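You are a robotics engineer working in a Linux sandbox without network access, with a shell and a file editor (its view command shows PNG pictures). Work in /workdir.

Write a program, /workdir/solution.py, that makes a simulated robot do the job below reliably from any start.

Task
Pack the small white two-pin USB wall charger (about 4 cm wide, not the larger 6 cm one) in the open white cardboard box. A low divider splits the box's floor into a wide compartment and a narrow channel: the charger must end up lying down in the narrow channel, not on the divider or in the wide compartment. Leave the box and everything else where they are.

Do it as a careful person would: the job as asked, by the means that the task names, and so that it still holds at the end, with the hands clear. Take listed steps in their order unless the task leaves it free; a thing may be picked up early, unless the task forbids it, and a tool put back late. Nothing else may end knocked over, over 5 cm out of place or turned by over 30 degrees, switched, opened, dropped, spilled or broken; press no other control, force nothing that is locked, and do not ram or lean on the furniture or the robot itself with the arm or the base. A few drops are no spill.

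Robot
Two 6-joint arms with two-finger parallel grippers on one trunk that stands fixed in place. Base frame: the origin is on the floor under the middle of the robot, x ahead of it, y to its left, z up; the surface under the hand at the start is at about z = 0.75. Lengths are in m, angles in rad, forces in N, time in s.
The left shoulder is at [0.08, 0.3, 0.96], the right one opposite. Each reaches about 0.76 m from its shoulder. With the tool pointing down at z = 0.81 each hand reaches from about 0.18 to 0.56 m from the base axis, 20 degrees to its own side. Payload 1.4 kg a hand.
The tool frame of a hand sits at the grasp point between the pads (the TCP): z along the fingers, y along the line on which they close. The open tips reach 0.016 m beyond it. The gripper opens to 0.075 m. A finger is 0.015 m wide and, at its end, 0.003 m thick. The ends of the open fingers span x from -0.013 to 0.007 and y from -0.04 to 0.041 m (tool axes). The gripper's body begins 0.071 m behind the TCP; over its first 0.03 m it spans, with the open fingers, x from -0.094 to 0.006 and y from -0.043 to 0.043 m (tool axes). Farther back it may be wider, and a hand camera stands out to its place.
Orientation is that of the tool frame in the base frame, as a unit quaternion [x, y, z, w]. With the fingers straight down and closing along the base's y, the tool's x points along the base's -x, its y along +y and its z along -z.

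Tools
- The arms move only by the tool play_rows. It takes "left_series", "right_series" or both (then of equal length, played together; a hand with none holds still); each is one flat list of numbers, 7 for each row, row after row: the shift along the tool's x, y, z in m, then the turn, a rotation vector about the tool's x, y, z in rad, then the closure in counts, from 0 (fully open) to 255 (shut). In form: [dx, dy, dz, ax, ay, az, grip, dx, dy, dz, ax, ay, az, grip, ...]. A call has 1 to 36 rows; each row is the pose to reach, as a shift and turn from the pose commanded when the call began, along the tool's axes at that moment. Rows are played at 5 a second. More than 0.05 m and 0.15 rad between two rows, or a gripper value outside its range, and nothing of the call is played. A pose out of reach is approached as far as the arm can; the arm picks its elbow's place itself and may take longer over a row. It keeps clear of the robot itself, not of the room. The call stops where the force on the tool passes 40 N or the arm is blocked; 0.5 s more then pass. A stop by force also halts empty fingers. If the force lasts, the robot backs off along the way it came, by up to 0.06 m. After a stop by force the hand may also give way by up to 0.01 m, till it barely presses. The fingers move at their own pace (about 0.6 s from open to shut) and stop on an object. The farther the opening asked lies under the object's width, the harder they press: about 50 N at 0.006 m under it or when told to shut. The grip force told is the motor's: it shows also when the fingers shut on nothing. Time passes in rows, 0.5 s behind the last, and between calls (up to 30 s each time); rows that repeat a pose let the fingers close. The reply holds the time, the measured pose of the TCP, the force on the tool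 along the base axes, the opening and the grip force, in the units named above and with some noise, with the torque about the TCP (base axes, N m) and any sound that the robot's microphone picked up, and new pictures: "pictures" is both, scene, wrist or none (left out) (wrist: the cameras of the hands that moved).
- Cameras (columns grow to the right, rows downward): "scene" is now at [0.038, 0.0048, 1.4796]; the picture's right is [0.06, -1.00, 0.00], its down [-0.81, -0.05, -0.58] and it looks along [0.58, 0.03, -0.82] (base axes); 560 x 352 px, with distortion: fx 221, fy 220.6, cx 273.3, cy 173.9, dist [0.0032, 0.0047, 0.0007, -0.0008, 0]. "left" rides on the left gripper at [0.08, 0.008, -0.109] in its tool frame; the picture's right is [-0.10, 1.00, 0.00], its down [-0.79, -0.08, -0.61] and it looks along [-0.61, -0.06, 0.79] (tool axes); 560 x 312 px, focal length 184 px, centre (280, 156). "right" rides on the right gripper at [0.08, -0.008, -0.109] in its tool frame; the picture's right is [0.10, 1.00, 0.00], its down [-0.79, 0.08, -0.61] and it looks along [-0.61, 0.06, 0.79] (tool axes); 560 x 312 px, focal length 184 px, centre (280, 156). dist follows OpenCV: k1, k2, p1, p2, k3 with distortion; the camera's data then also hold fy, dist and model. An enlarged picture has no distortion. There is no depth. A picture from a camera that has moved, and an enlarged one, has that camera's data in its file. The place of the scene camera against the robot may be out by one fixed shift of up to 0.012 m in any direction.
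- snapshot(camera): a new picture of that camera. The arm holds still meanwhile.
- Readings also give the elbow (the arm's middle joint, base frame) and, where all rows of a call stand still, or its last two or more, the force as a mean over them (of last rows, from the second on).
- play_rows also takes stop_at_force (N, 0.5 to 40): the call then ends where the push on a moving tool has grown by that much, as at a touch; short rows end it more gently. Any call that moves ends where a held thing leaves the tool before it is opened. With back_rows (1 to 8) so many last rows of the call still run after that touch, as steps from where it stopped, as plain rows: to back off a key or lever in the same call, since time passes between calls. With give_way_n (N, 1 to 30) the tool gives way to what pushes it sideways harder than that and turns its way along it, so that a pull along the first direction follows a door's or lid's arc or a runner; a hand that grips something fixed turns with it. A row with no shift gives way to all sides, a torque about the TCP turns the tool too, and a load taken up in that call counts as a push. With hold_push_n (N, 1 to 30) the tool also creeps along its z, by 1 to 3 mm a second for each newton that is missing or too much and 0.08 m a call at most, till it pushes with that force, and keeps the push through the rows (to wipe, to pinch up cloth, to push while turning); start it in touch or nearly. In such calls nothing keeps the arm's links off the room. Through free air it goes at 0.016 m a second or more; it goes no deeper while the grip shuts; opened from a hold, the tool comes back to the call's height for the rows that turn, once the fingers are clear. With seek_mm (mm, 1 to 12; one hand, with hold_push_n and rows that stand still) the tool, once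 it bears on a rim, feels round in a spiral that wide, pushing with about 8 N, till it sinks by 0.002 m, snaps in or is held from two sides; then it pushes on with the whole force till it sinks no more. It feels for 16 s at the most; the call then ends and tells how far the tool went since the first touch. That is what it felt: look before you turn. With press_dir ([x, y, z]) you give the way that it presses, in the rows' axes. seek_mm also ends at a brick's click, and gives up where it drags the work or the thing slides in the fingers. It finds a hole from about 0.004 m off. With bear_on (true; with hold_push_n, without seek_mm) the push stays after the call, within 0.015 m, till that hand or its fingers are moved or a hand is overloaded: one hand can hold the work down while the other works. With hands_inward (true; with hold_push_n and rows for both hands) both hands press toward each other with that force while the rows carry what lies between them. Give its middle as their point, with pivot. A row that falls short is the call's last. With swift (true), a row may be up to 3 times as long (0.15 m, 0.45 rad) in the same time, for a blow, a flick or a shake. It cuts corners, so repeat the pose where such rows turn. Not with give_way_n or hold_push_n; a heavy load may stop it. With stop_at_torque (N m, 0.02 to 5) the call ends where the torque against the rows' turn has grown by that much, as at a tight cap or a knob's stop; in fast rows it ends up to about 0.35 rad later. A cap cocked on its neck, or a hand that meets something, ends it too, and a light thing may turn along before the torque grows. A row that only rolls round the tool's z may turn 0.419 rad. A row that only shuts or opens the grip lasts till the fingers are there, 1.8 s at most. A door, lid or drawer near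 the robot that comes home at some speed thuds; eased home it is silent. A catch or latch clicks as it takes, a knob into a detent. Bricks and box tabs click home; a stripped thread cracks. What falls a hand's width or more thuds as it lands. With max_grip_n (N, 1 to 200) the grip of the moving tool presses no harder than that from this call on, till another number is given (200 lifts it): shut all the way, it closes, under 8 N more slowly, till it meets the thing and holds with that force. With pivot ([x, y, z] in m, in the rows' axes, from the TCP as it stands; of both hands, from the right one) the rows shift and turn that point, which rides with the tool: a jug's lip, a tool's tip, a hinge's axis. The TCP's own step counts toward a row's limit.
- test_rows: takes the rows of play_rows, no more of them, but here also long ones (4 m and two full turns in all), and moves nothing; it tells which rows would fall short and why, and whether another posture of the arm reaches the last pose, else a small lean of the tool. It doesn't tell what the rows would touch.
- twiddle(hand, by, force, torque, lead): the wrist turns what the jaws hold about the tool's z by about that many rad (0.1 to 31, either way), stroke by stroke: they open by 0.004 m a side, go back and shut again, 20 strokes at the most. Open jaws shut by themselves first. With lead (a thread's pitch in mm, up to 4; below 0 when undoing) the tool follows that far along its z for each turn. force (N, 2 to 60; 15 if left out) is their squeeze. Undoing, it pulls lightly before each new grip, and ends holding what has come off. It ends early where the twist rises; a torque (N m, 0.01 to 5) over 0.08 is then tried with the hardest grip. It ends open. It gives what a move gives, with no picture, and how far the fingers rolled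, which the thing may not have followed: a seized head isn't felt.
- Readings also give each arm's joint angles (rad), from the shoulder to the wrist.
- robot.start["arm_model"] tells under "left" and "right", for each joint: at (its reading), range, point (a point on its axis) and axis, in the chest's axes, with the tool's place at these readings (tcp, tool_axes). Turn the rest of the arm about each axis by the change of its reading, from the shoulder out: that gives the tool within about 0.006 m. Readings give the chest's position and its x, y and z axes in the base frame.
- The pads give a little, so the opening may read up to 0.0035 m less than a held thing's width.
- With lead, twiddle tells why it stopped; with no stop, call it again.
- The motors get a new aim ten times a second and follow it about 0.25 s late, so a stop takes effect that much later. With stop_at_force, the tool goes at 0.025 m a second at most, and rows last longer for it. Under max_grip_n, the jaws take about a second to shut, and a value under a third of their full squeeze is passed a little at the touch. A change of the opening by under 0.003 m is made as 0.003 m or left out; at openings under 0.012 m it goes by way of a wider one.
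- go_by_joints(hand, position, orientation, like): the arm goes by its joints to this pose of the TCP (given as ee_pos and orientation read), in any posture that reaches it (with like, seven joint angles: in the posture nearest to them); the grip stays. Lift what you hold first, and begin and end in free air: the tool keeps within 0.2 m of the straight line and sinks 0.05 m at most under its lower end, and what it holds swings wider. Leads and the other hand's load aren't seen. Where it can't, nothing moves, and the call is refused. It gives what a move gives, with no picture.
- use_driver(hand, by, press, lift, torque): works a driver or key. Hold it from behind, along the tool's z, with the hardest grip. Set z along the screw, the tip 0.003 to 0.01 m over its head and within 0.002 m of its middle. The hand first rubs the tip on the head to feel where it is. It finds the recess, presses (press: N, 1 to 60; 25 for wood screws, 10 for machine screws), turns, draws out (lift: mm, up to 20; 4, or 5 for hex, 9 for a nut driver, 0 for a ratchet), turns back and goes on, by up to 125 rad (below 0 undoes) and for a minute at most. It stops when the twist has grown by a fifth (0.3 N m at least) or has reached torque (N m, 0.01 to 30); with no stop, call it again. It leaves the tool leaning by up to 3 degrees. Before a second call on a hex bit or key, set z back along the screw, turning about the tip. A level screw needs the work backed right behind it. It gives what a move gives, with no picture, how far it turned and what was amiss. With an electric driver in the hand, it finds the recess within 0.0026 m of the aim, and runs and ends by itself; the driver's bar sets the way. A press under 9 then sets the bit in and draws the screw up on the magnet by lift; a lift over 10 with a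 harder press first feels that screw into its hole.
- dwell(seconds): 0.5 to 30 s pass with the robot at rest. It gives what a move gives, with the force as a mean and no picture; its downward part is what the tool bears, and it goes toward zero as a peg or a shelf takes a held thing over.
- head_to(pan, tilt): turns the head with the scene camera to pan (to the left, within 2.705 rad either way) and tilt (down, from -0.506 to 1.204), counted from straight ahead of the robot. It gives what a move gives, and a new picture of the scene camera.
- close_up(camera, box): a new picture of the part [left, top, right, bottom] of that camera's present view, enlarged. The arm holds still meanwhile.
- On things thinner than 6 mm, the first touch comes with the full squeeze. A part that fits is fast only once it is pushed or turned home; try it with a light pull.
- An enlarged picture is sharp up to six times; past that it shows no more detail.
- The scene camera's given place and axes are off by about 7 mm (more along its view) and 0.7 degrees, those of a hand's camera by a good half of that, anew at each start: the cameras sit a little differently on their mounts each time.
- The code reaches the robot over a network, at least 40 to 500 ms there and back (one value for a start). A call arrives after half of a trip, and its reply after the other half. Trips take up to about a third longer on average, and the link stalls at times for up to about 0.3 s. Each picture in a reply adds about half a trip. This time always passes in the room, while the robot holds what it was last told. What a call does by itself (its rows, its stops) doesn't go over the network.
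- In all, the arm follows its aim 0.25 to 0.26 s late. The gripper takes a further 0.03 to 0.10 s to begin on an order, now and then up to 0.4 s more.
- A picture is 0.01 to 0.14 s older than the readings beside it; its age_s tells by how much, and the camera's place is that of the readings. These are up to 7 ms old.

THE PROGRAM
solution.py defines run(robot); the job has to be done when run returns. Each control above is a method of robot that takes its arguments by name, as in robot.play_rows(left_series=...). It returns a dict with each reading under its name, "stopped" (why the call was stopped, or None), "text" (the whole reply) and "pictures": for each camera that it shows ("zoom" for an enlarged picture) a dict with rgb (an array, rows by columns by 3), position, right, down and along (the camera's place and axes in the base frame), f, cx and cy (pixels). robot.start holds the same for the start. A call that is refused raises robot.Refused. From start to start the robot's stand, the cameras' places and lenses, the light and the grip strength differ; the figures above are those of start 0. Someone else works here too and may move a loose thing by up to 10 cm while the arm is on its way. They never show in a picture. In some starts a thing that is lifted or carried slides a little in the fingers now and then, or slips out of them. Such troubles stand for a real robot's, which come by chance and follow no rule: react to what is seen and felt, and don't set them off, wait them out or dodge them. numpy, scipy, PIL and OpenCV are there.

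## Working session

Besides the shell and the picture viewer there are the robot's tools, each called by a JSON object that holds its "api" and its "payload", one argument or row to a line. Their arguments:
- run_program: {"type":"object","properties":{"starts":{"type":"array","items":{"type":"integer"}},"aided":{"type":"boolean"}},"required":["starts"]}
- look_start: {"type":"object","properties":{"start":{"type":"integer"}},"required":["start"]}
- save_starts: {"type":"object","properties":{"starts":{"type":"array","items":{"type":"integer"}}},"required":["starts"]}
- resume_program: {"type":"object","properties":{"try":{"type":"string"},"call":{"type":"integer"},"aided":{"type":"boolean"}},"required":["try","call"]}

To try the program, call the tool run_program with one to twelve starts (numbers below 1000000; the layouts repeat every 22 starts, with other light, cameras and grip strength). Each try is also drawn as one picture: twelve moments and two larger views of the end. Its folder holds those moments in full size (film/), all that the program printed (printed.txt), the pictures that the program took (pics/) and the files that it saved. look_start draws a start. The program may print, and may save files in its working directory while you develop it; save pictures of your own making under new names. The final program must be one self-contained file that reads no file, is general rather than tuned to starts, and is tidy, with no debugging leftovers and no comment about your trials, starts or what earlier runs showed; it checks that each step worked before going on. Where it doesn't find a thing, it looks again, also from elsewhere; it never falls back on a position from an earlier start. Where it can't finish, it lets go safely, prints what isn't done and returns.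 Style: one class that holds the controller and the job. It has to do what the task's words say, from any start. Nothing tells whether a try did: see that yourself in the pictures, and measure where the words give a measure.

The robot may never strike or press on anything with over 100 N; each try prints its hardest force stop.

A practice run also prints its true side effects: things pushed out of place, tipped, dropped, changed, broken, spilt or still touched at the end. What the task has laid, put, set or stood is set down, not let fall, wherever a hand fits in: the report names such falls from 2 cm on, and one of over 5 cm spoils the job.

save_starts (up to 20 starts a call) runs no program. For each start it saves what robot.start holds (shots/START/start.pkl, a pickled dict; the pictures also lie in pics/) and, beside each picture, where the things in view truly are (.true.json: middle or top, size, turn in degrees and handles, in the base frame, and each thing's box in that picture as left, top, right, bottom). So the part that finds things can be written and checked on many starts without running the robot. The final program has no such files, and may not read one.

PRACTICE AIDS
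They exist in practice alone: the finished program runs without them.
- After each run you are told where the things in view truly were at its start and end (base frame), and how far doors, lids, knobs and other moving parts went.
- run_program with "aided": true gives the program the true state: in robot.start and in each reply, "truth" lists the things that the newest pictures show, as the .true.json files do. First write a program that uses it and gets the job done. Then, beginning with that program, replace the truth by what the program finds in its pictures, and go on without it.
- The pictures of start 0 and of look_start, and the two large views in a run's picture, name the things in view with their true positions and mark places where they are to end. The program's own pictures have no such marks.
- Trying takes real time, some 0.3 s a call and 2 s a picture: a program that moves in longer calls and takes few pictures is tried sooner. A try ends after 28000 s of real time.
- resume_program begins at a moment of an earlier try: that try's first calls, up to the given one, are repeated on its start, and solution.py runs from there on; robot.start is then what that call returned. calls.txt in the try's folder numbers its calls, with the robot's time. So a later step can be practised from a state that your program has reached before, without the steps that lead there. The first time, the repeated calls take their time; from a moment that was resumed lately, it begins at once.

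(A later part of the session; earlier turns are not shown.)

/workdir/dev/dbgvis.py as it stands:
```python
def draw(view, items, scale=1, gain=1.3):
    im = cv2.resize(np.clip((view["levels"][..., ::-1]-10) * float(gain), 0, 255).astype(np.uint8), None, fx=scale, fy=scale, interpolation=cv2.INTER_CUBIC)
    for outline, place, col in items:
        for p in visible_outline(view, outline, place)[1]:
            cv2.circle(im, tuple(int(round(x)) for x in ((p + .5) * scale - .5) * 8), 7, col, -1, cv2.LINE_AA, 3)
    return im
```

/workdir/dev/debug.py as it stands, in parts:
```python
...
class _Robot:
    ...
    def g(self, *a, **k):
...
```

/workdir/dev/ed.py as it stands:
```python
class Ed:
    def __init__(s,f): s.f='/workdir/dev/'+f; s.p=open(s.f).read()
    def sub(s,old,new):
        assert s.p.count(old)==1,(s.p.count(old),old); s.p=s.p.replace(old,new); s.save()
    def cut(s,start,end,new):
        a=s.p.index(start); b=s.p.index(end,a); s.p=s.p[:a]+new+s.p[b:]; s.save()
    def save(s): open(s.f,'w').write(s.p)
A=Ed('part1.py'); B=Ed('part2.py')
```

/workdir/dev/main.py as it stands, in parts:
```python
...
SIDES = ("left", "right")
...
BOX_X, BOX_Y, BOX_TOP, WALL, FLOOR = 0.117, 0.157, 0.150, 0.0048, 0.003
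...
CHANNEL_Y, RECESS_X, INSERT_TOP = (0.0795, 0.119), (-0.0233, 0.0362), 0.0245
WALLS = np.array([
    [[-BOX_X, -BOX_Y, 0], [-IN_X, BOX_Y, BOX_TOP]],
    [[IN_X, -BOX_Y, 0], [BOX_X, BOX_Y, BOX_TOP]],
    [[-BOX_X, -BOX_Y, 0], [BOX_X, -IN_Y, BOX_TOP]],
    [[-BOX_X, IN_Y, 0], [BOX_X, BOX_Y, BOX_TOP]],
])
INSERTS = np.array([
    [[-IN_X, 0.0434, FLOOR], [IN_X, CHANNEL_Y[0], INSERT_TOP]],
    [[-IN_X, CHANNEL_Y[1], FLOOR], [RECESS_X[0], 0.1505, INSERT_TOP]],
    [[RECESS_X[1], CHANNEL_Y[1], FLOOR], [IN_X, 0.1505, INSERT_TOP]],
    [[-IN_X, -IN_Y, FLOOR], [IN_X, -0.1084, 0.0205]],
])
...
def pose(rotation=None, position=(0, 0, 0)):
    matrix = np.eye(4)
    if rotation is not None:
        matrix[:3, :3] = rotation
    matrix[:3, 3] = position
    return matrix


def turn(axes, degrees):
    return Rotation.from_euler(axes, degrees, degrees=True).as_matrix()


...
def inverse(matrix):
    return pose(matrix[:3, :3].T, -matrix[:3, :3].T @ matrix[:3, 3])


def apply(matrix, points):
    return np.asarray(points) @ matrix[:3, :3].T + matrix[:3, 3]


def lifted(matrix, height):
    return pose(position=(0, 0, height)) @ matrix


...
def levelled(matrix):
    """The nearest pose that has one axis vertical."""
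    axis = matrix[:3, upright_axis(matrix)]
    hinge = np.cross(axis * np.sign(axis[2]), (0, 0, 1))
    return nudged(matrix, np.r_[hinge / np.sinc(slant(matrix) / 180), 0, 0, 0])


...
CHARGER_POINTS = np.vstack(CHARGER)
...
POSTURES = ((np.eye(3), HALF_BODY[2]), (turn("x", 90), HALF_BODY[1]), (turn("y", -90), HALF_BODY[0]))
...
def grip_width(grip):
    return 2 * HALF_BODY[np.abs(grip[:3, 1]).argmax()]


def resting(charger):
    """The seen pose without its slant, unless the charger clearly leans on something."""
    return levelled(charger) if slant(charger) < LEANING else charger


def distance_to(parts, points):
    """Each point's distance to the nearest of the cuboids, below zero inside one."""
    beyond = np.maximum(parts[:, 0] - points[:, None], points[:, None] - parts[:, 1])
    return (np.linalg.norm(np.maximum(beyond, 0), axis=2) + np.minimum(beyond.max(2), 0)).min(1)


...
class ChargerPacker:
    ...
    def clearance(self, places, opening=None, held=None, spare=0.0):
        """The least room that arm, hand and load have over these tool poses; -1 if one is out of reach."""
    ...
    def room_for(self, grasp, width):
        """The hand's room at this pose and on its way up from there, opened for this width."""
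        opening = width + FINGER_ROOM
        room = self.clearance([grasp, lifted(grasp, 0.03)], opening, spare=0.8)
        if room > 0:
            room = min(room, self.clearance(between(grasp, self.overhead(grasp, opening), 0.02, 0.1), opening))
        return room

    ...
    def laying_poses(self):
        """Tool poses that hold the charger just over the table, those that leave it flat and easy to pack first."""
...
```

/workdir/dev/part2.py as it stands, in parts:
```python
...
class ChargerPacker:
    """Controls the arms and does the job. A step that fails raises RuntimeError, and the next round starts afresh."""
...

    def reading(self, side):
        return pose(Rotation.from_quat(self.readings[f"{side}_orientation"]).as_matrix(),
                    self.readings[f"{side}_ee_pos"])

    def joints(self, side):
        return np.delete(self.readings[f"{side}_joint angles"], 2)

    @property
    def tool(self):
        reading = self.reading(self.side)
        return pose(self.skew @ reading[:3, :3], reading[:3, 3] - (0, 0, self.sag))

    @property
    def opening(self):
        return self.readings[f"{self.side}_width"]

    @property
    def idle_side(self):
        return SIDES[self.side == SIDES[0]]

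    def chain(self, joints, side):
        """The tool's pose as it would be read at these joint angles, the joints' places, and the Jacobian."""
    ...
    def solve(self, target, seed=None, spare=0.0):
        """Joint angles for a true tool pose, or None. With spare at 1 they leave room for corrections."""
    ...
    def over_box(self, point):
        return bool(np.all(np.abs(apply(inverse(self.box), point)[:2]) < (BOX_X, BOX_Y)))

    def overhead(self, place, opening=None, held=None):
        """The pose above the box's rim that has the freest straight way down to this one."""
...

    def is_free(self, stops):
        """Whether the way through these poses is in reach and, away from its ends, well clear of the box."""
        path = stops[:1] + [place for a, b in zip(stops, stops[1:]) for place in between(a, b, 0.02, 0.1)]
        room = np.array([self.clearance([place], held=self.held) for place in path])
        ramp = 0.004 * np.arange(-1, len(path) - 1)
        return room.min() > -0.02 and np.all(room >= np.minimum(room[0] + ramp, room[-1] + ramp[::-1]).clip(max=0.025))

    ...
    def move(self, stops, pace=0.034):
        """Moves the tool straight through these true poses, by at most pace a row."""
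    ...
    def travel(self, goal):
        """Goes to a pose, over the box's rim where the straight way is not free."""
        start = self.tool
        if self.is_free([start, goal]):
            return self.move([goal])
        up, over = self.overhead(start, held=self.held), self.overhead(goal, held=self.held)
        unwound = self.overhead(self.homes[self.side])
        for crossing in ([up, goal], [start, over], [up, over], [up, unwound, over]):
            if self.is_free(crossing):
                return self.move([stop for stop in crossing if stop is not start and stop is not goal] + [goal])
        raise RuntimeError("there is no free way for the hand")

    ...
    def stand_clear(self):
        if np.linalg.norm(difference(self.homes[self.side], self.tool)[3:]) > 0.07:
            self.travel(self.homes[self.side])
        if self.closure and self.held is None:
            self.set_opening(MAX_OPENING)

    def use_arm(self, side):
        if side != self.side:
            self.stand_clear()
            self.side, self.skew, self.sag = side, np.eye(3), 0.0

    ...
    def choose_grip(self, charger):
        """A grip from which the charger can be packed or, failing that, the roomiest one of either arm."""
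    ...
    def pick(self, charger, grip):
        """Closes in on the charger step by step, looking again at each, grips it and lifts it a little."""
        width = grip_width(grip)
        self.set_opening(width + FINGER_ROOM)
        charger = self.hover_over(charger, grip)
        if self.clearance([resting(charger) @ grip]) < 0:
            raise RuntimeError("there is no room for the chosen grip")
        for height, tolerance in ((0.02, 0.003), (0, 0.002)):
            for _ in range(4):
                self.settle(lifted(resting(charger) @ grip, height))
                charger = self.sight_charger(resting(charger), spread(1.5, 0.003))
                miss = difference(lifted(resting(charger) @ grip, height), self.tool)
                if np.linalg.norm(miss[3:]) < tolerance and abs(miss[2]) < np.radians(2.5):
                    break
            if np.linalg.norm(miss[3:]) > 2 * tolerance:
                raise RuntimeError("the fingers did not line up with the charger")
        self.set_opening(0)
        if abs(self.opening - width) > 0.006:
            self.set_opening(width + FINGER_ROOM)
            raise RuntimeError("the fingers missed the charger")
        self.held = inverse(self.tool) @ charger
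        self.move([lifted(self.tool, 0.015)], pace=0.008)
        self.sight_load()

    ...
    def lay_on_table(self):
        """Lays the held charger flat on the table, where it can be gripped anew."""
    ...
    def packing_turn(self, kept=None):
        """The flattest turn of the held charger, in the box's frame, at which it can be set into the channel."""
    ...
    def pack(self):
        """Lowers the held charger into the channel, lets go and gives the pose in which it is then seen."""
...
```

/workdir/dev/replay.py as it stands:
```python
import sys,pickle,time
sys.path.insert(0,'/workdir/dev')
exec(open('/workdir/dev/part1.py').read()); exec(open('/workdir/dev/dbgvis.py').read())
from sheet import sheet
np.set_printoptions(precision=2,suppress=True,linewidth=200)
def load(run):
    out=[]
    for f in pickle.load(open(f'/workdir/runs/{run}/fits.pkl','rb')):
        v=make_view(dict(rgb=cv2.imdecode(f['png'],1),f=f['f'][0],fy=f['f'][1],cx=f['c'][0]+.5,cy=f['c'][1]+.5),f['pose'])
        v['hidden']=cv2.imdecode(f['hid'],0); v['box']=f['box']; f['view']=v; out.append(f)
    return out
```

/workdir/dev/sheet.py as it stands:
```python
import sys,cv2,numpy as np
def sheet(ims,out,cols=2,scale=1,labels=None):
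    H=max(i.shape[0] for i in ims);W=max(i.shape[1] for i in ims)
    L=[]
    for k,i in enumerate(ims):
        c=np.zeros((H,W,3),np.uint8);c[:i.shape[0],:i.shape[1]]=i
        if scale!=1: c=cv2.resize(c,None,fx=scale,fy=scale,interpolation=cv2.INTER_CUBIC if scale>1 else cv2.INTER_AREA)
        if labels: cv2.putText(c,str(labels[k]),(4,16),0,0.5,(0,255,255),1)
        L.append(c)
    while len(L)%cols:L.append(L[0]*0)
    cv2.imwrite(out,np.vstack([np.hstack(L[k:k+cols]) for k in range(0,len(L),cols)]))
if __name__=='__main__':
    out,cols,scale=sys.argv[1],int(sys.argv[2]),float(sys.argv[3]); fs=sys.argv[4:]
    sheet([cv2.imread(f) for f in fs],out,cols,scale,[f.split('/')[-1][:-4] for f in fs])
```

{"api": "run_program", "payload": {
  "starts": [19,20,21,22,23,24],
  "aided": true
}}

```text
start 19: the program ran to its end; ended at 139 s after 72 calls; force stops 0; side effects: small charger was dropped, not set down; small USB charger was let fall 14 cm into its place; picture: runs/013_start19/film.png
truly, at the start (base frame, m): small USB charger middle [0.331, 0.0, 0.761], turned -90.0 degrees; narrow box compartment top [0.567, -0.001, 0.753], turned -93.0 degrees; white box middle [0.562, -0.1, 0.825], turned -93.0 degrees; thick USB cable middle [0.67, 0.116, 0.759]; cotton bud sachet middle [0.783, -0.231, 0.762], turned -34.0 degrees; battery charger cord middle [0.771, 0.152, 0.761]
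truly, at the end (base frame, m): small USB charger middle [0.554, -0.088, 0.773], turned -40.0 degrees; narrow box compartment top [0.57, 0.002, 0.753], turned -93.0 degrees; white box middle [0.564, -0.097, 0.825], turned -93.0 degrees; thick USB cable middle [0.67, 0.116, 0.759]; battery charger cord middle [0.771, 0.152, 0.761]
A step failed: hook drop
A step failed: there is no free way for the hand
A step failed: there is no free way for the hand
A step failed: there is no free way for the hand
A step failed: there is no free way for the hand
A step failed: there is no free way for the hand
A step failed: there is no free way for the hand
A step failed: there is no free way for the hand
A step failed: there is no free way for the hand
A step failed: there is no free way for the hand
A step failed: there is no free way for the hand
A step failed: there is no free way for the hand
Not done: the charger was not seen lying in the narrow channel.

start 20: the program ran to its end; ended at 384 s after 117 calls; force stops 0; side effects: small charger was dropped, not set down; small USB charger was let fall 10 cm into its place; picture: runs/013_start20/film.png
truly, at the start (base frame, m): small USB charger middle [0.331, 0.0, 0.761], turned -90.0 degrees; narrow box compartment top [0.567, -0.001, 0.753], turned -93.0 degrees; white box middle [0.562, -0.1, 0.825], turned -93.0 degrees; thick USB cable middle [0.67, 0.116, 0.759]; cotton bud sachet middle [0.783, -0.231, 0.762], turned -34.0 degrees; battery charger cord middle [0.771, 0.152, 0.761]
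truly, at the end (base frame, m): small USB charger middle [0.571, 0.017, 0.765], turned 113.0 degrees; narrow box compartment top [0.567, -0.001, 0.753], turned -93.0 degrees; white box middle [0.563, -0.1, 0.825], turned -93.0 degrees; thick USB cable middle [0.67, 0.116, 0.759]; battery charger cord middle [0.771, 0.152, 0.761]
A step failed: hook drop
A step failed: there is no room to grip the charger
A step failed: there is no room to grip the charger
A step failed: there is no room to grip the charger
A step failed: there is no room to grip the charger
A step failed: there is no room to grip the charger
A step failed: there is no room to grip the charger
A step failed: there is no room to grip the charger
A step failed: there is no room to grip the charger
A step failed: there is no room to grip the charger
Not done: the charger was not seen lying in the narrow channel.

start 21: the program ran to its end; ended at 192 s after 93 calls; force stops 0; side effects: small charger was dropped, not set down; small USB charger was let fall 8 cm into its place; picture: runs/013_start21/film.png
truly, at the start (base frame, m): small USB charger middle [0.331, 0.0, 0.761], turned -90.0 degrees; narrow box compartment top [0.567, -0.001, 0.753], turned -93.0 degrees; white box middle [0.562, -0.1, 0.825], turned -93.0 degrees; thick USB cable middle [0.67, 0.116, 0.759]; cotton bud sachet middle [0.783, -0.231, 0.762], turned -34.0 degrees; battery charger cord middle [0.771, 0.152, 0.761]
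truly, at the end (base frame, m): small USB charger middle [0.561, 0.0, 0.765], turned -92.0 degrees; narrow box compartment top [0.567, -0.001, 0.753], turned -93.0 degrees; white box middle [0.562, -0.1, 0.825], turned -93.0 degrees; thick USB cable middle [0.67, 0.116, 0.759]; battery charger plug middle [0.739, 0.099, 0.755], turned 100.0 degrees; battery charger cord middle [0.771, 0.152, 0.761]
A step failed: hook drop
A step failed: a pose is out of reach
The charger lies in the narrow channel.

start 22: the program ran to its end; ended at 183 s after 117 calls; force stops 0; side effects: small charger was dropped, not set down; small USB charger was let fall 9 cm into its place; picture: runs/013_start22/film.png
truly, at the start (base frame, m): small USB charger middle [0.331, -0.05, 0.761], turned -90.0 degrees; narrow box compartment top [0.567, -0.051, 0.753], turned -93.0 degrees; white box middle [0.562, -0.15, 0.825], turned -93.0 degrees; thick USB cable middle [0.67, 0.066, 0.759]; battery charger cord middle [0.771, 0.102, 0.761]; battery charger plug middle [0.739, 0.049, 0.755], turned 100.0 degrees
truly, at the end (base frame, m): small USB charger middle [0.561, -0.05, 0.765], turned -92.0 degrees; narrow box compartment top [0.567, -0.051, 0.753], turned -93.0 degrees; white box middle [0.562, -0.15, 0.825], turned -93.0 degrees; thick USB cable middle [0.67, 0.066, 0.759]; battery charger cord middle [0.771, 0.102, 0.761]; battery charger plug middle [0.739, 0.049, 0.755], turned 100.0 degrees
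A step failed: hook drop
A step failed: the fingers did not line up with the charger
The charger lies in the narrow channel.

start 23: the program ran to its end; ended at 432 s after 112 calls; force stops 0; side effects: small charger was dropped, not set down; small USB charger was let fall 15 cm into its place; picture: runs/013_start23/film.png
truly, at the start (base frame, m): small USB charger middle [0.331, 0.05, 0.761], turned -90.0 degrees; narrow box compartment top [0.567, 0.049, 0.753], turned -93.0 degrees; white box middle [0.562, -0.05, 0.825], turned -93.0 degrees; thick USB cable middle [0.67, 0.166, 0.759]; battery charger cord middle [0.771, 0.202, 0.761]; cotton bud sachet middle [0.783, -0.181, 0.762], turned -34.0 degrees; battery charger middle [0.793, 0.119, 0.765], turned 178.0 degrees
truly, at the end (base frame, m): small USB charger middle [0.517, -0.025, 0.773], turned -17.0 degrees; narrow box compartment top [0.567, 0.049, 0.753], turned -93.0 degrees; thick USB cable middle [0.67, 0.166, 0.759]; white box middle [0.563, -0.05, 0.825], turned -93.0 degrees; battery charger cord middle [0.771, 0.202, 0.761]; battery charger middle [0.793, 0.119, 0.765], turned 178.0 degrees
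A step failed: hook drop
A step failed: there is no room to grip the charger
A step failed: there is no room to grip the charger
A step failed: there is no room to grip the charger
A step failed: there is no room to grip the charger
A step failed: there is no room to grip the charger
A step failed: there is no room to grip the charger
A step failed: there is no room to grip the charger
A step failed: there is no room to grip the charger
A step failed: there is no room to grip the charger
Not done: the charger was not seen lying in the narrow channel.

start 24: the program ran to its end; ended at 143 s after 82 calls; force stops 0; side effects: none; picture: runs/013_start24/film.png
truly, at the start (base frame, m): small USB charger middle [0.331, 0.0, 0.761], turned -90.0 degrees; narrow box compartment top [0.567, -0.001, 0.753], turned -93.0 degrees; white box middle [0.562, -0.1, 0.825], turned -93.0 degrees; thick USB cable middle [0.67, 0.116, 0.759]; cotton bud sachet middle [0.783, -0.231, 0.762], turned -34.0 degrees; battery charger cord middle [0.771, 0.152, 0.761]
truly, at the end (base frame, m): small USB charger middle [0.563, -0.001, 0.765], turned -92.0 degrees; narrow box compartment top [0.567, -0.001, 0.753], turned -93.0 degrees; white box middle [0.563, -0.1, 0.825], turned -93.0 degrees; thick USB cable middle [0.67, 0.116, 0.759]; battery charger plug middle [0.739, 0.099, 0.755], turned 100.0 degrees; battery charger cord middle [0.771, 0.152, 0.761]
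A step failed: hook drop
The charger lies in the narrow channel.
```

```bash
cd /workdir && sed -n '/DROP/,$p' runs/013_start19/dbg.txt | cut -c1-190 | head -90
```

```text
DROP -0.31309929858562224
t28.8 rows 2 [542.8 -58.8 955.1] F [-0.3, 0.7, -0.7] w 0.0571 0.2  ['heard: thud']
t30.2 rows 2 [542.9 -59.1 955. ] F [-1.3, -1.0, 0.4] w 0.0 39.2  
> stand_clear
> travel
t35.0 rows 20 [ 337.1 -302.3  882.1] F [1.4, -1.2, 2.2] w 0.0 38.9  
    miss [ 0.3 -0.1  0.1][ 0.2  0.2 -1.1]
t36.3 rows 2 [ 335.4 -301.8  879.7] F [-1.4, 0.2, 0.9] w 0.075 0.1  
> find_box
  fit 9 box 0.97 [-0.3  0.  -0.3][-16.6   0.7  -4.9] 
  fit 9 box 0.73 [-0.1  0.1 -0.3][-15.9   1.3  -6.5] 
> find_charger
> travel
t57.2 rows 19 [546.1 -74.4 956.4] F [-8.7, -5.2, -2.9] w 0.075 0.1  
    miss [-0.1  0.5 -0.2][-1.5  0.3 -1.2]
  fit 13 box 0.99 [-0.   0.   0.7][17.4  0.7 -2. ] 
< find_charger cpu 22.0
> choose_grip
> pick
t69.9 rows 2 [547.3 -73.9 956.5] F [1.1, 0.1, 1.6] w 0.0389 0.1  
> travel
t76.7 rows 27 [558.1 -99.3 953.2] F [6.8, 0.4, 1.4] w 0.0389 0.1  
    miss [-0.4  0.4 -0.1][-1.2 -0.1 -2.4]
  fit 15 box 0.97 [ 1.  -0.1  0.3][0.1 6.6 3.7] 
t79.3 rows 7 [554.3 -91.6 842.1] F [-5.2, -1.2, 1.4] w 0.0389 0.0  
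    miss [-0.1 -0.2  0.1][ 0.7 -1.1  0.7]
  fit 16 box 0.96 [-0.4  0.1 -0.3][-0.7  1.2  0.3] 
  fit 17 cha 0.98 [ 0.  -0.2 -0. ][-0.   0.8  0. ] inbox [-7.7 16.3 24.7] [ 89.9   0.2 154.1] TRUE [-13.1  28.7  23. ] yaw 65 tilt 90 z[0.754, 0.792]
  fit 17 cha 0.98 [ 0.  -0.2 -0. ][-0.   0.8  0. ] inbox [-7.7 16.3 24.7] [ 89.9   0.2 154. ] TRUE [-13.1  28.7  23. ] yaw 65 tilt 90 z[0.754, 0.792]
t81.9 rows 3 [549.4 -85.1 812. ] F [-7.6, -1.8, 0.1] w 0.0389 0.1  
    miss [-0.2  0.3 -0.2][-1.4  0.3  0.9]
t82.6 rows 1 [551.1 -86.6 811.2] F [-1.6, -0.6, 0.0] w 0.0389 0.0  
t83.4 rows 1 [550.7 -84.7 811.6] F [-7.4, -1.9, 0.5] w 0.0389 0.2  
    settled [-0.1 -0.1  0. ][-0.1  0.7  0.5]
  fit 18 cha 1.00 [ 0.3 -0.1  0.1][-0.  -0.1  0.2] inbox [-7.8 16.1 24.9] [ 89.7  -0.1 154.2] TRUE [-13.1  28.7  23. ] yaw 65 tilt 90 z[0.754, 0.792]
  fit 18 cha 1.00 [ 0.6  0.5 -0.2][ 0.1 -0.1  0.1] inbox [-7.6 16.2 24.8] [ 89.7  -0.7 153.9] TRUE [-13.1  28.7  23. ] yaw 65 tilt 90 z[0.754, 0.792]
t85.2 rows 2 [550.9 -85.7 790.7] F [-11.7, -1.3, 2.2] w 0.0389 0.1  
    miss [ 0.2 -0.1 -0.1][ 0.1 -0.2 -0.7]
    settled [ 0.2 -0.1 -0.1][ 0.1 -0.2 -0.7]
  fit 19 cha 0.96 [ 0.  -0.3 -0.5][ 0.4 -1.5 -1.2] inbox [-7.3 14.6 23.7] [ 89.8   0.3 153.6] TRUE [-23.9  26.7  23. ] yaw 136 tilt 90 z[0.754, 0.792]
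  fit 19 cha 0.96 [-0.1 -0.5 -0.6][ 0.5 -1.6 -1.3] inbox [-7.2 14.6 23.6] [ 89.8   0.5 153.6] TRUE [-23.9  26.7  23. ] yaw 136 tilt 90 z[0.754, 0.792]
t87.4 rows 2 [550.9 -87.  796.9] F [-0.9, -0.3, 2.7] w 0.0231 51.1  
t88.8 rows 2 [548.6 -89.1 807.9] F [-5.8, -0.7, -1.6] w 0.0231 50.6  
    miss [-0.3  0.9 -0.1][-2.3 -2.1 -4. ]
  fit 20 cha 0.80 [ 11.7  -8.3 -11.8][2.5 2.7 1.6] inbox [-7.5 15.1 36.2] [ 76.2  -0.4 141.7] TRUE [-25.   24.4  35.8] yaw 138 tilt 91 z[0.764, 0.808]
  fit 20 cha 0.86 [ 12.6  -8.3 -16.7][1.9 1.9 1.6] inbox [-8.1 14.3 36.2] [ 75.5  -1.6 137. ] TRUE [-25.   24.4  35.8] yaw 138 tilt 91 z[0.764, 0.808]
< pick cpu 5.0
> lay_on_table
> travel
!! travel RuntimeError('there is no free way for the hand')
!! lay_on_table RuntimeError('there is no free way for the hand')
> travel
t92.1 rows 6 [557.1 -95.8 956.8] F [-0.7, -0.3, -0.2] w 0.023 51.2  
    miss [-0.2  0.3 -0.1][-0.6 -0.3 -2.7]
> find_box
  fit 21 box 0.97 [-0.2 -0.1 -0.4][-14.1  -3.    0.1] 
  fit 21 box 0.72 [ 0.  -0.1 -0.2][-13.5  -2.3  -0.5] 
  fit 22 cha 0.88 [ 3.1 -1.1 -4.2][-1.1 -0.9  0.7] inbox [ 17.6  12.  187.2] [ 66.9   5.7 137.2] TRUE [-12.   23.6 186. ] yaw 123 tilt 84 z[0.91, 0.96]
  fit 22 cha 0.88 [ 3.1 -1.5 -4.6][-1.4 -1.   0.9] inbox [ 17.3  11.9 187.4] [ 66.6   5.9 136.7] TRUE [-12.   23.6 186. ] yaw 123 tilt 84 z[0.91, 0.96]
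> lay_on_table
> travel
!! travel RuntimeError('there is no free way for the hand')
!! lay_on_table RuntimeError('there is no free way for the hand')
> travel
t96.5 rows 1 [550.9 -99.2 953.1] F [11.6, 2.1, 0.9] w 0.023 51.2  
    miss [-0.1  0.7 -0.2][-0.2  0.5 -6.4]
> find_box
  fit 23 box 0.95 [-0.1 -0.  -0. ][-0.7  0.   1. ] 
  fit 23 box 0.73 [ 0.2 -0.   0.1][-0.1  0.9  0. ] 
  fit 24 cha 0.97 [ 0.4 -0.5 -0.6][-0.5 -0.   0.4] inbox [ 11.7   8.1 183.6] [ 66.8   5.3 136.4] TRUE [-17.9  19.2 182.8] yaw 124 tilt 85 z[0.908, 0.957]
  fit 24 cha 0.97 [ 0.4 -0.5 -0.6][-0.5 -0.   0.4] inbox [ 11.7   8.1 183.6] [ 66.8   5.3 136.3] TRUE [-17.9  19.2 182.8] yaw 124 tilt 85 z[0.908, 0.957]
> lay_on_table
> travel
!! travel RuntimeError('there is no free way for the hand')
!! lay_on_table RuntimeError('there is no free way for the hand')
> travel
t101.0 rows 1 [ 547.6 -101.2  958.3] F [-3.0, -0.8, -1.8] w 0.023 50.8  
    miss [-0.1  0.6 -0.1][-0.9 -0.4 -1.2]
> find_box
  fit 25 box 0.97 [-0. -0.  0.][-0.2  0.1  0.3] 
  fit 25 box 0.74 [ 0.2 -0.   0.1][ 0.6  0.7 -0.7] 
  fit 26 cha 0.94 [ 0.2 -0.2  0.1][ 0.1  0.1 -0. ] inbox [  8.7   5.9 189.3] [ 66.9   5.  136.3] TRUE [-21.7  16.  188.8] yaw 124 tilt 85 z[0.913, 0.963]
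  fit 26 cha 0.94 [ 0.2 -0.2  0.1][ 0.1  0.1 -0. ] inbox [  8.7   5.9 189.3] [ 66.9   5.  136.3] TRUE [-21.7  16.  188.8] yaw 124 tilt 85 z[0.913, 0.963]
> lay_on_table
> travel
!! travel RuntimeError('there is no free way for the hand')
!! lay_on_table RuntimeError('there is no free way for the hand')
> travel
t105.4 rows 1 [ 546.6 -100.9  958. ] F [2.5, 0.1, -1.5] w 0.0228 50.9  
    miss [-0.1  0.3  0.1][-0.7  0.6 -1.5]
```

View /workdir/runs/013_start19/film.png

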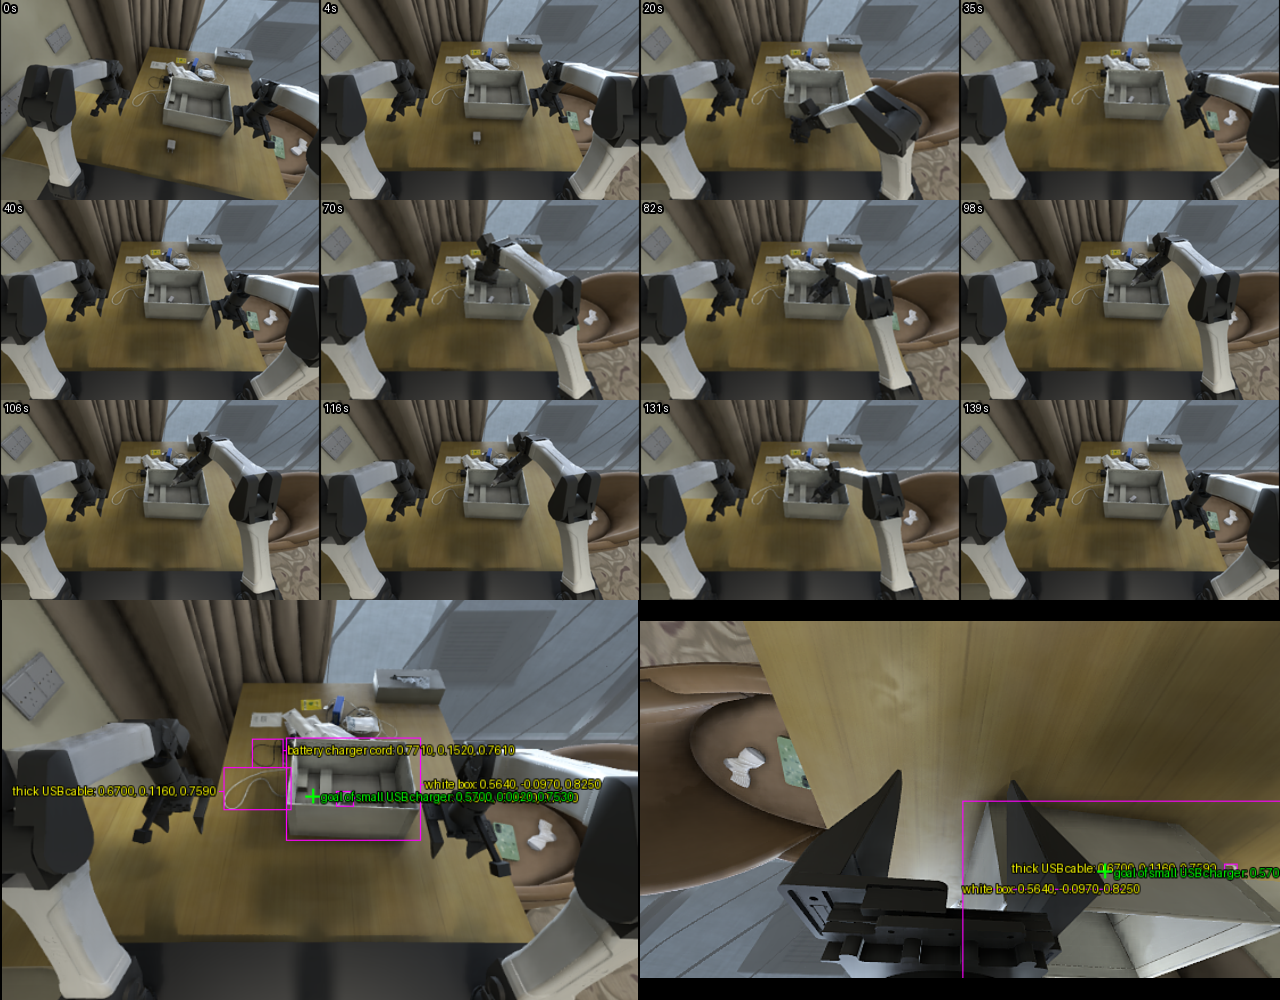

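```bash
cd /workdir && sed -n '/DROP/,$p' runs/013_start21/dbg.txt | cut -c1-170 | head -42; echo; sed -n '/DROP/,$p' runs/013_start22/dbg.txt | grep -v "^  fit" | cut -c1-150 | sed -n 12,70p
```

```text
DROP 0.5214796026341153
t38.9 rows 2 [570.  -36.8 892.4] F [-4.1, -1.0, 0.2] w 0.0573 0.0  
t40.5 rows 2 [570.  -36.8 892.4] F [-3.8, -2.2, -0.5] w 0.0 40.7  
> stand_clear
> travel
t46.2 rows 23 [ 339.  -302.2  883.9] F [1.5, 0.3, 2.0] w 0.0 40.9  
    miss [ 0.2  0.2 -0.2][ 1.3  1.1 -0.2]
t47.9 rows 2 [ 337.8 -301.5  882.7] F [-0.4, 0.0, 1.6] w 0.075 0.0  
> find_box
  fit 10 box 0.89 [-0.2 -0.1 -0.2][15.5  5.7 -2.4] 
  fit 10 box 0.73 [ 0.  -0.2 -0. ][16.   6.7 -3. ] 
> find_charger
> travel
t70.0 rows 19 [578.4 -40.8 957.3] F [-3.6, -2.7, -1.4] w 0.075 0.1  
    miss [-0.3  0.4 -0.2][-3.5 -2.  -1.3]
  fit 14 box 0.97 [ 0.6 -1.   0.2][-12.   -0.9  -1.6] 
< find_charger cpu 20.8
> choose_grip
> pick
t81.2 rows 2 [579.7 -39.4 956.9] F [2.8, 1.1, 2.4] w 0.0579 0.0  
> travel
t83.3 rows 6 [569.7 -88.1 958.7] F [-1.0, 0.6, 0.5] w 0.0579 0.1  
    miss [-0.1 -0.3 -0.3][ 1.2 -1.4  0.9]
  fit 16 box 0.91 [-0.4  1.2  0.2][-4.6 -3.7  1.3] 
t86.6 rows 7 [582.1 -56.2 849.1] F [-12.9, -3.7, -0.1] w 0.0579 0.0  
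    miss [ 0.3 -0.3 -0. ][1.6 0.  1.4]
  fit 17 box 0.81 [-0.4 -0.1  0.1][-2.   1.3  2.6] 
  fit 18 cha 0.92 [-0.6  0.3  0.2][ 0.2 -0.3 -1.2] inbox [20.2 68.2 36.9] [  0.6  -0.2 178.6] TRUE [19.9 69.5 37. ] yaw -1 tilt 90 z[0.776, 0.799]
  fit 18 cha 0.92 [-0.6  0.3  0.3][ 0.2 -0.3 -1.2] inbox [20.2 68.2 36.9] [  0.7  -0.2 178.7] TRUE [19.9 69.5 37. ] yaw -1 tilt 90 z[0.776, 0.799]
t90.1 rows 3 [582.6 -39.8 821.5] F [-10.4, -2.6, 0.9] w 0.0579 0.1  
    miss [0.1 0.2 0.1][-1.   0.7  0.2]
    settled [0.1 0.2 0.1][-1.   0.7  0.2]
  fit 19 cha 0.89 [-0.6 -0.9  0.3][ 0.1  0.5 -0.9] inbox [20.3 68.8 36. ] [  0.5   0.9 178.9] TRUE [19.9 69.5 37. ] yaw -1 tilt 90 z[0.776, 0.799]
  fit 19 cha 0.89 [-0.7 -1.   0.3][ 0.1  0.5 -0.9] inbox [20.3 68.8 36. ] [  0.7   1.  178.9] TRUE [19.9 69.5 37. ] yaw -1 tilt 90 z[0.776, 0.799]
t92.5 rows 2 [581.9 -40.6 797.2] F [-5.6, -0.5, 1.0] w 0.0579 0.1  
    miss [-0.2  0.8  0.1][-1.8 -0.7 -3.1]
t93.5 rows 1 [582.1 -40.5 797. ] F [-5.7, -1.5, -0.9] w 0.0579 0.1  
t94.6 rows 1 [582.9 -40.7 798.3] F [-2.5, -0.8, -0.1] w 0.0579 0.1  
t95.6 rows 1 [581.8 -39.6 797.5] F [12.8, 2.4, -2.3] w 0.0579 0.1  
    settled [-0.   0.8 -0. ][-1.9  0.3 -2.8]
  fit 20 cha 0.79 [ 0.3 -1.8  0.1][-1.  -0.3 -2.1] inbox [19.2 68.4 33.9] [ -0.4   1.8 179. ] TRUE [18.9 69.9 38.3] yaw 2 tilt 88 z[0.775, 0.8]
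  fit 20 cha 0.93 [-7.2 -1.7  5.1][-1.9  2.6  0.2] inbox [18.3 71.3 36.1] [   7.2    1.9 -175.9] TRUE [18.9 69.9 38.3] yaw 2 tilt 88 z[0.775, 0.8]

t61.5 rows 19 [ 566.7 -132.5  969.3] F [4.2, 2.3, 2.5] w 0.075 0.0  
    miss [0.2 0.1 0. ][ 0.2  0.  -0.1]
< find_charger cpu 20.7
> choose_grip
> pick
t71.4 rows 2 [ 565.6 -131.8  969.3] F [-6.3, -3.4, -2.0] w 0.0579 0.0  
> travel
t73.5 rows 7 [ 573.5 -101.   966.2] F [-13.9, -2.4, -3.7] w 0.0579 0.0  
    miss [-0.3  0.1  0.1][ 0.5 -0.4 -0.9]
t76.0 rows 7 [576.  -91.4 855.4] F [-10.4, -2.7, 0.1] w 0.0579 0.1  
    miss [-0.2  0.  -0.2][-0.6 -0.7 -0.9]
t78.7 rows 3 [577.6 -83.1 829.9] F [-12.7, -3.3, 1.5] w 0.0579 0.1  
    miss [ 0.1 -0.5 -0.3][1.7 0.1 1.8]
t79.5 rows 1 [574.8 -84.7 824.7] F [8.5, 1.4, -0.1] w 0.0579 0.1  
t80.2 rows 1 [575.1 -84.6 829.1] F [-10.9, -1.5, -0.7] w 0.0579 0.1  
t81.0 rows 1 [577.6 -83.7 830. ] F [5.2, -0.3, 1.4] w 0.0579 0.0  
    settled [ 0.1 -0.4 -0.1][ 1.7 -0.5  1.9]
t83.0 rows 2 [577.6 -83.6 809.2] F [0.7, -0.4, 2.8] w 0.0579 0.2  
    miss [ 0.1 -0.3 -0.1][ 1.2 -0.5  1.3]
t83.7 rows 1 [576.4 -83.1 808.4] F [1.6, -0.9, 0.1] w 0.0579 0.1  
    settled [ 0.  -0.  -0.2][-0.   0.   0.5]
t85.5 rows 1 [574.3 -84.  810.1] F [-9.7, -1.3, 0.1] w 0.0579 0.1  
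    settled [ 0.4  0.1 -0.3][-0.6 -0.7 -0. ]
t87.0 rows 1 [574.4 -85.4 807.5] F [-5.0, -1.5, -0.4] w 0.0579 0.1  
    settled [0.1 0.3 0.4][ 0.1 -0.2 -0.5]
t88.5 rows 1 [574.9 -85.6 810.8] F [-0.1, 0.4, -0.5] w 0.0579 0.1  
t89.4 rows 1 [571.3 -86.4 807.7] F [-10.2, -1.6, 0.4] w 0.0579 0.1  
t90.2 rows 1 [579.2 -84.2 816.7] F [8.3, 1.0, 0.3] w 0.0579 0.1  
    settled [ 0.3 -0.8  0.4][5.7 1.7 6.8]
!! pick RuntimeError('the fingers did not line up with the charger')
> stand_clear
> travel
t97.3 rows 27 [ 338.7 -301.4  890.5] F [-0.4, -0.7, 2.0] w 0.0579 0.1  
    miss [-0.   0.1  0. ][ 0.6  0.6 -1.4]
t98.4 rows 2 [ 337.9 -301.5  889.3] F [-0.5, -0.6, 1.7] w 0.075 0.1  
> find_box
> find_charger
> travel
t118.1 rows 19 [ 566.4 -133.   967.2] F [-11.8, -5.9, -3.4] w 0.075 0.1  
    miss [0.2 0.  0.1][-0.7 -0.   0.3]
< find_charger cpu 19.9
> choose_grip
> pick
t127.7 rows 2 [ 566.2 -132.2  967.6] F [-4.7, -1.5, -1.0] w 0.0579 0.0  
> travel
t129.9 rows 8 [ 563.3 -132.   964.1] F [-10.1, -0.9, -2.3] w 0.0579 0.1  
    miss [-0.4  0.2 -0.2][-0.2 -0.2 -0.8]
t132.6 rows 8 [576.9 -93.7 855.9] F [0.8, -0.7, 1.7] w 0.0579 0.0  
    miss [-0.1 -0.3 -0.2][ 0.8 -1.2 -0.2]
t135.3 rows 3 [571.  -83.4 824.9] F [-11.5, -2.0, 1.1] w 0.0579 0.0  
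    miss [-0.2  0.4 -0.1][-1.2  0.5 -3. ]
t136.0 rows 1 [572.4 -86.1 827.8] F [-11.9, -1.6, -0.7] w 0.0579 0.1  
t136.8 rows 1 [572.1 -83.5 826. ] F [-1.3, -0.9, -0.1] w 0.0579 0.1  
t137.6 rows 1 [573.8 -85.  831.4] F [-6.6, -0.7, -0.7] w 0.0579 0.1  
    settled [-0.1  0.1 -0. ][ 1.6 -1.1  3.5]
t139.2 rows 1 [571.8 -85.5 825.4] F [1.7, 0.4, 0.3] w 0.0579 0.0  
t139.9 rows 1 [572.6 -85.2 828. ] F [0.9, -0.3, 0.2] w 0.0579 0.0  
    settled [-0.1  0.4 -0.1][-0.5  0.5  0.2]
t141.8 rows 2 [574.3 -85.1 810.7] F [-0.6, 0.7, 2.7] w 0.0579 0.1  
```

```bash
cd /workdir && cat > dev/t_settle.py <<'E'
import glob,re,sys,numpy as np
rows={}
for f in sorted(sum((glob.glob(f'/workdir/runs/{r}_*/dbg.txt') for r in sys.argv[1:]),[])):
    ph=None;n=0
    for l in open(f):
        if l.startswith('> pick') or l.startswith('> pack'): ph=l.split()[1]
        if ' rows 1 ' in l: n+=1
        elif 'settled' in l:
            v=[float(x) for x in re.findall(r'-?\d+\.?\d*',l)]; rows.setdefault(ph,[]).append((n,*v[3:])); n=0
        else: n=0
for k,v in rows.items():
    v=np.array(v); e=np.linalg.norm(v[:,1:],axis=1)
    print(k,len(v),'trims',np.bincount(v[:,0].astype(int)),'err pct 50/75/90/97/max',np.percentile(e,[50,75,90,97,100]).round(1))
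E
python3 dev/t_settle.py 010 011 013; grep -n "_J" dev/*.py | head
```

```text
pick 75 trims [10 28 18 19] err pct 50/75/90/97/max [0.9 1.2 2.5 3.9 9. ]
pack 55 trims [ 2 11  8 34] err pct 50/75/90/97/max [1.5 2.3 3.  3.5 5.5]
dev/debug.py:5:_LOG = open('dbg.txt', 'w'); _N = [0]; _FITS = []; _J = []; _P = [None]; _TR = {}
dev/debug.py:65:    finally: pickle.dump(_FITS, open('fits.pkl', 'wb')); pickle.dump(_J, open('joints.pkl', 'wb'))
```

```bash
cd /workdir && python3 - <<'E'
exec(open('/workdir/dev/ed.py').read())
B.sub('''    @property
    def tool(self):
        reading = self.reading(self.side)
        return pose(self.skew @ reading[:3, :3], reading[:3, 3] - (0, 0, self.sag))
''','''    def corrected(self, reading):
        return pose(self.skew @ reading[:3, :3], reading[:3, 3] - (0, 0, self.sag))

    @property
    def tool(self):
        return self.corrected(self.reading(self.side))
''')
B.sub('''    def is_free(self, stops):''','''    def swing(self, start, goal):
        """Poses between these two through which the tool passes when all joints turn evenly, kept from dipping."""
        first, last = self.solve(start, self.joints(self.side)), self.solve(goal)
        if first is None or last is None:
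            return []
        places = [self.corrected(self.chain(joints, self.side)[0]) for joints in np.linspace(first, last, 10)[1:-1]]
        return [lifted(place, max(min(start[2, 3], goal[2, 3]) - place[2, 3], 0)) for place in places]

    def is_free(self, stops):''')
B.sub('''        unwound = self.overhead(self.homes[self.side])
''','')
B.sub("[up, unwound, over]","[up, *self.swing(up, over), over]")
B.sub("""        self.held = inverse(self.tool) @ charger
        self.move([lifted""","""        self.held = squared(inverse(self.tool) @ charger)
        self.move([lifted""")
A.sub('''def resting(charger):''','''def squared(held):
    """The pose in the tool frame into which the closing pads turn and push the charger."""
    pads_level = pose(turn("x", 90))
    return pose((pads_level.T @ levelled(pads_level @ held))[:3, :3], held[:3, 3] * (1, 0, 1))


def resting(charger):''')
E
cat > dev/fake.py <<'E'
exec(open('/workdir/dev/replay.py').read()); exec(open('/workdir/dev/part2.py').read())
import copy
class R: Refused=KeyError
def make(s):
    r=R(); r.start=pickle.load(open(f'/workdir/shots/{s}/start.pkl','rb')); p=ChargerPacker(r)
    p.box=pose(turn('z',-3),(.562,{0:-.15,1:-.05,2:-.1}[s],.75))
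    def play(aims):
        j=p.joints(p.side)
        for a in aims:
            j=p.solve(a,j)
            if j is None: raise RuntimeError('fake ik')
        pl=p.chain(j,p.side)[0]; h=p.side; p.aims[h]=pl
        p.readings={**p.readings,h+'_joint angles':np.insert(j,2,0),h+'_ee_pos':pl[:3,3],h+'_orientation':Rotation.from_matrix(pl[:3,:3]).as_quat(),h+'_width':max(.075*(1-p.closure/255),p.w)}
    p.play=play; p.aim_past=lambda j,s:p.chain(j,p.side)[0]; p.sight_box=lambda s:None; p.sight_charger=lambda g,s,c=None:g
    return p
def reset(p):
    p.readings=p.robot.start; p.side='right'; p.held=None; p.closure=0; p.w=0; p.aims={h:p.reading(h) for h in SIDES}; p.free_spots=[np.array([.331,p.box[1,3]+.1])]
def sample(p,rng,mode):
    post=rng.choice(3,p=[.7,.2,.1]); Rm=turn('z',rng.uniform(0,360))@POSTURES[post][0]; h=POSTURES[post][1]
    while True:
        if mode=='table':
            a=rng.uniform(0,7); c=pose(Rm,(*(p.free_spots[0]+rng.uniform(.03,.1)*np.array([np.cos(a),np.sin(a)])),.75+h))
        else:
            c=p.box@pose(Rm,(rng.uniform(-.1,.1),rng.uniform(-.14,.14),h+FLOOR))
            if distance_to(INSERTS,apply(inverse(p.box)@c,CHARGER_POINTS)).min()<0:
                c=lifted(c,INSERT_TOP-FLOOR)
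                if distance_to(INSERTS,((inverse(p.box)@c)[:3,3]*(1,1,0)+(0,0,.01))[None])[0]>0: continue
        if distance_to(WALLS,apply(inverse(p.box)@c,CHARGER_POINTS)).min()>0 and len({p.over_box(x) for x in apply(c,CHARGER_POINTS)})==1: return post,c
E
cat > dev/t_grip.py <<'E'
exec(open('/workdir/dev/fake.py').read())
P=[make(s) for s in range(3)]
mode=sys.argv[1]; rng=np.random.default_rng(int(sys.argv[2])); N=int(sys.argv[3])
for k in range(N):
    p=P[k%3]; reset(p); post,c=sample(p,rng,mode)
    i=inverse(p.box)@c; t=time.time(); msg=''
    try:
        for _ in range(3):
            p.use_arm('right'); g=p.choose_grip(c); p.w=grip_width(g); msg+=' %s%d'%(p.side[0],np.abs(g[:3,1]).argmax())
            p.pick(c,g); msg+=' picked'
            if p.packing_turn() is not None: p.pack(); p.stand_clear(); msg+=' OK'; break
            rel=p.release; got=[]
            p.release=lambda: got.append(rel())
            try: p.lay_on_table()
            finally: del p.release
            p.stand_clear(); e=got[0]; c=pose(turn('z',np.degrees(np.arctan2(e[1,0],e[0,0]))),(*e[:2,3],.7615)); msg+=' laid'
    except RuntimeError as e: msg+=' FAIL '+str(e)
    if 'OK' not in msg: print(k,k%3,'post',post,(i[:3,3]*1e3).round(),'yaw %.0f'%np.degrees(np.arctan2(i[1,0],i[0,0])),msg,'%.0fs'%(time.time()-t),flush=True)
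E
export OMP_NUM_THREADS=1; timeout 550 python3 dev/t_grip.py table 1 90 > /tmp/a.txt 2>&1 & timeout 550 python3 dev/t_grip.py box 0 60; wait; echo; cat /tmp/a.txt
```

```text
1 1 post 0 [-40. -22.  14.] yaw -23  FAIL there is no room to grip the charger 4s
3 0 post 2 [ 38. -31.  24.] yaw -7  r2 picked FAIL there is no free way for the hand 7s
7 1 post 1 [ -54. -125.   43.] yaw 21  r2 picked FAIL there is no free way for the hand 3s
9 0 post 0 [ -27. -110.   36.] yaw -21  FAIL there is no room to grip the charger 4s
11 2 post 0 [52. -1. 14.] yaw -2  FAIL there is no room to grip the charger 7s
14 2 post 2 [ 96. 128.  45.] yaw -12  FAIL there is no room to grip the charger 8s
15 0 post 0 [ -4. -75.  14.] yaw -10  FAIL there is no room to grip the charger 4s
16 1 post 1 [-47.  11.  22.] yaw -28  r2 picked FAIL there is no free way for the hand 3s
18 0 post 2 [  68. -121.   45.] yaw 24  r2 picked FAIL there is no free way for the hand 6s
19 1 post 0 [-48. -72.  14.] yaw 155  FAIL there is no room to grip the charger 4s
20 2 post 1 [-75. -59.  22.] yaw 81  FAIL there is no room to grip the charger 4s
23 2 post 2 [  73. -123.   45.] yaw 46  r2 picked FAIL there is no free way for the hand 6s
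28 1 post 1 [-72.  48.  43.] yaw 89  r2 picked FAIL there is no room to lay the charger down 3s
29 2 post 1 [-21. 115.  22.] yaw 60  r2 picked FAIL there is no free way for the hand 3s
33 0 post 2 [ -85. -120.   45.] yaw -84  r2 picked FAIL there is no free way for the hand 5s
34 1 post 1 [ 35. -51.  22.] yaw -132  r2 picked FAIL there is no free way for the hand 3s
36 0 post 1 [63. 29. 22.] yaw 173  r2 picked FAIL there is no free way for the hand 5s
37 1 post 0 [-24. -49.  14.] yaw -31  FAIL there is no room to grip the charger 4s
39 0 post 1 [ 60. -50.  22.] yaw 31  r2 picked FAIL there is no free way for the hand 3s
40 1 post 1 [-28. -23.  22.] yaw 81  r2 picked FAIL there is no free way for the hand 4s
42 0 post 1 [ 69. -21.  22.] yaw -7  r2 picked FAIL there is no room to lay the charger down 5s
46 1 post 0 [-66. -30.  14.] yaw -149  FAIL there is no room to grip the charger 4s
47 2 post 1 [ 45. -62.  22.] yaw 158  r2 picked FAIL there is no free way for the hand 4s
49 1 post 1 [ 39. -48.  22.] yaw 31  r2 picked FAIL there is no free way for the hand 3s
56 2 post 1 [ -5. -68.  22.] yaw -149  FAIL there is no room to grip the charger 4s
58 1 post 2 [-10. -29.  24.] yaw 39  r2 picked FAIL there is no free way for the hand 6s

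50 2 post 1 [-156.   71.   19.] yaw -139  r2 picked FAIL a pose is out of reach 3s
89 2 post 1 [-157.   51.   19.] yaw 22  r2 picked FAIL there is no room to lay the charger down 3s
```

```bash
cd /workdir && cat > /tmp/d.py <<'E'
exec(open('/workdir/dev/fake.py').read())
P=[make(s) for s in range(3)]
rng=np.random.default_rng(0)
print(np.delete(P[0].robot.start['arm_model']['right']['range'],2,0))
for k in range(40):
    p=P[k%3]; reset(p); post,c=sample(p,rng,'box')
    if k not in (3,7,16,34,36): continue
    g=p.choose_grip(c); p.w=grip_width(g); p.pick(c,g)
    for place in p.laying_poses():
        if place[2,2]<-.5 and p.room_for(place,p.opening)>.007: break
    goal=lifted(place,.03); up,over=p.overhead(p.tool,held=p.held),p.overhead(goal,held=p.held)
    print(k,'goal',goal[:3,3],goal[:3,2],p.solve(goal),'\n up',up[:3,3],p.solve(up,p.joints('right')),'\n over',over[:3,3],p.solve(over))
    print([round(p.clearance([x],held=p.held),3) for x in [up,*p.swing(up,over),over]])
E
python3 /tmp/d.py
```

```text
[[-2.58  3.02]
 [-1.54  2.06]
 [ 0.03  3.05]
 [-1.54  1.54]
 [ 0.03  3.11]
 [-2.06  2.06]]
3 goal [ 0.32 -0.05  0.82] [ 0.78  0.14 -0.61] [ 1.16  0.44  2.42 -0.34  2.29 -0.72] 
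 up [ 0.58 -0.17  0.96] [0.24 0.87 0.68 1.37 1.8  1.98] 
 over [ 0.3  -0.04  0.96] [ 1.22  0.03  2.18  0.36  2.33 -0.65]
[np.float64(0.073), np.float64(0.099), np.float64(0.06), np.float64(0.025), np.float64(0.015), np.float64(0.03), np.float64(0.051), np.float64(0.075), np.float64(0.099), np.float64(0.123)]
7 goal [0.34 0.04 0.81] [ 0.08  0.79 -0.61] [ 0.58  0.61  2.13 -0.28  0.91  0.86] 
 up [ 0.5  -0.16  0.96] [ 0.46  0.84  0.77  1.37  1.98 -0.2 ] 
 over [0.32 0.04 0.96] [0.63 0.21 1.99 0.23 0.94 0.91]
[np.float64(0.027), np.float64(0.04), np.float64(0.029), np.float64(0.019), np.float64(0.018), np.float64(0.028), np.float64(0.035), np.float64(0.053), np.float64(0.077), np.float64(0.081)]
16 goal [0.33 0.04 0.81] [ 0.31  0.75 -0.59] [ 0.9   0.53  2.56 -0.88  1.34 -1.98] 
 up [ 0.53 -0.04  0.96] [0.29 0.99 0.6  1.26 1.11 1.12] 
 over [0.31 0.04 0.96] [ 0.97 -0.06  2.42 -0.15  1.4  -1.93]
[np.float64(0.079), np.float64(0.057), np.float64(0.039), np.float64(0.027), np.float64(0.022), np.float64(0.026), np.float64(0.038), np.float64(0.059), np.float64(0.088), np.float64(0.122)]
34 goal [0.33 0.04 0.81] [ 0.26  0.76 -0.59] [ 0.63  0.54  2.31 -0.54  1.09  0.98] 
 up [ 0.58 -0.08  0.96] [ 0.52  0.95  0.62  1.03  1.88 -0.39] 
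 over [0.32 0.04 0.96] [0.68 0.09 2.16 0.04 1.13 1.01]
[np.float64(0.069), np.float64(0.085), np.float64(0.075), np.float64(0.047), np.float64(0.022), np.float64(0.017), np.float64(0.03), np.float64(0.047), np.float64(0.082), np.float64(0.097)]
36 goal [ 0.33 -0.04  0.82] [ 0.64 -0.5  -0.59] [1.08 0.82 1.54 1.01 2.49 0.93] 
 up [ 0.62 -0.13  0.96] [0.3  0.75 1.01 0.68 1.77 0.84] 
 over [ 0.31 -0.03  0.96] [1.13 0.59 1.33 1.45 2.5  1.03]
[np.float64(0.039), np.float64(0.071), np.float64(0.063), np.float64(0.039), np.float64(0.025), np.float64(0.02), np.float64(0.04), np.float64(0.068), np.float64(0.095), np.float64(0.118)]
```

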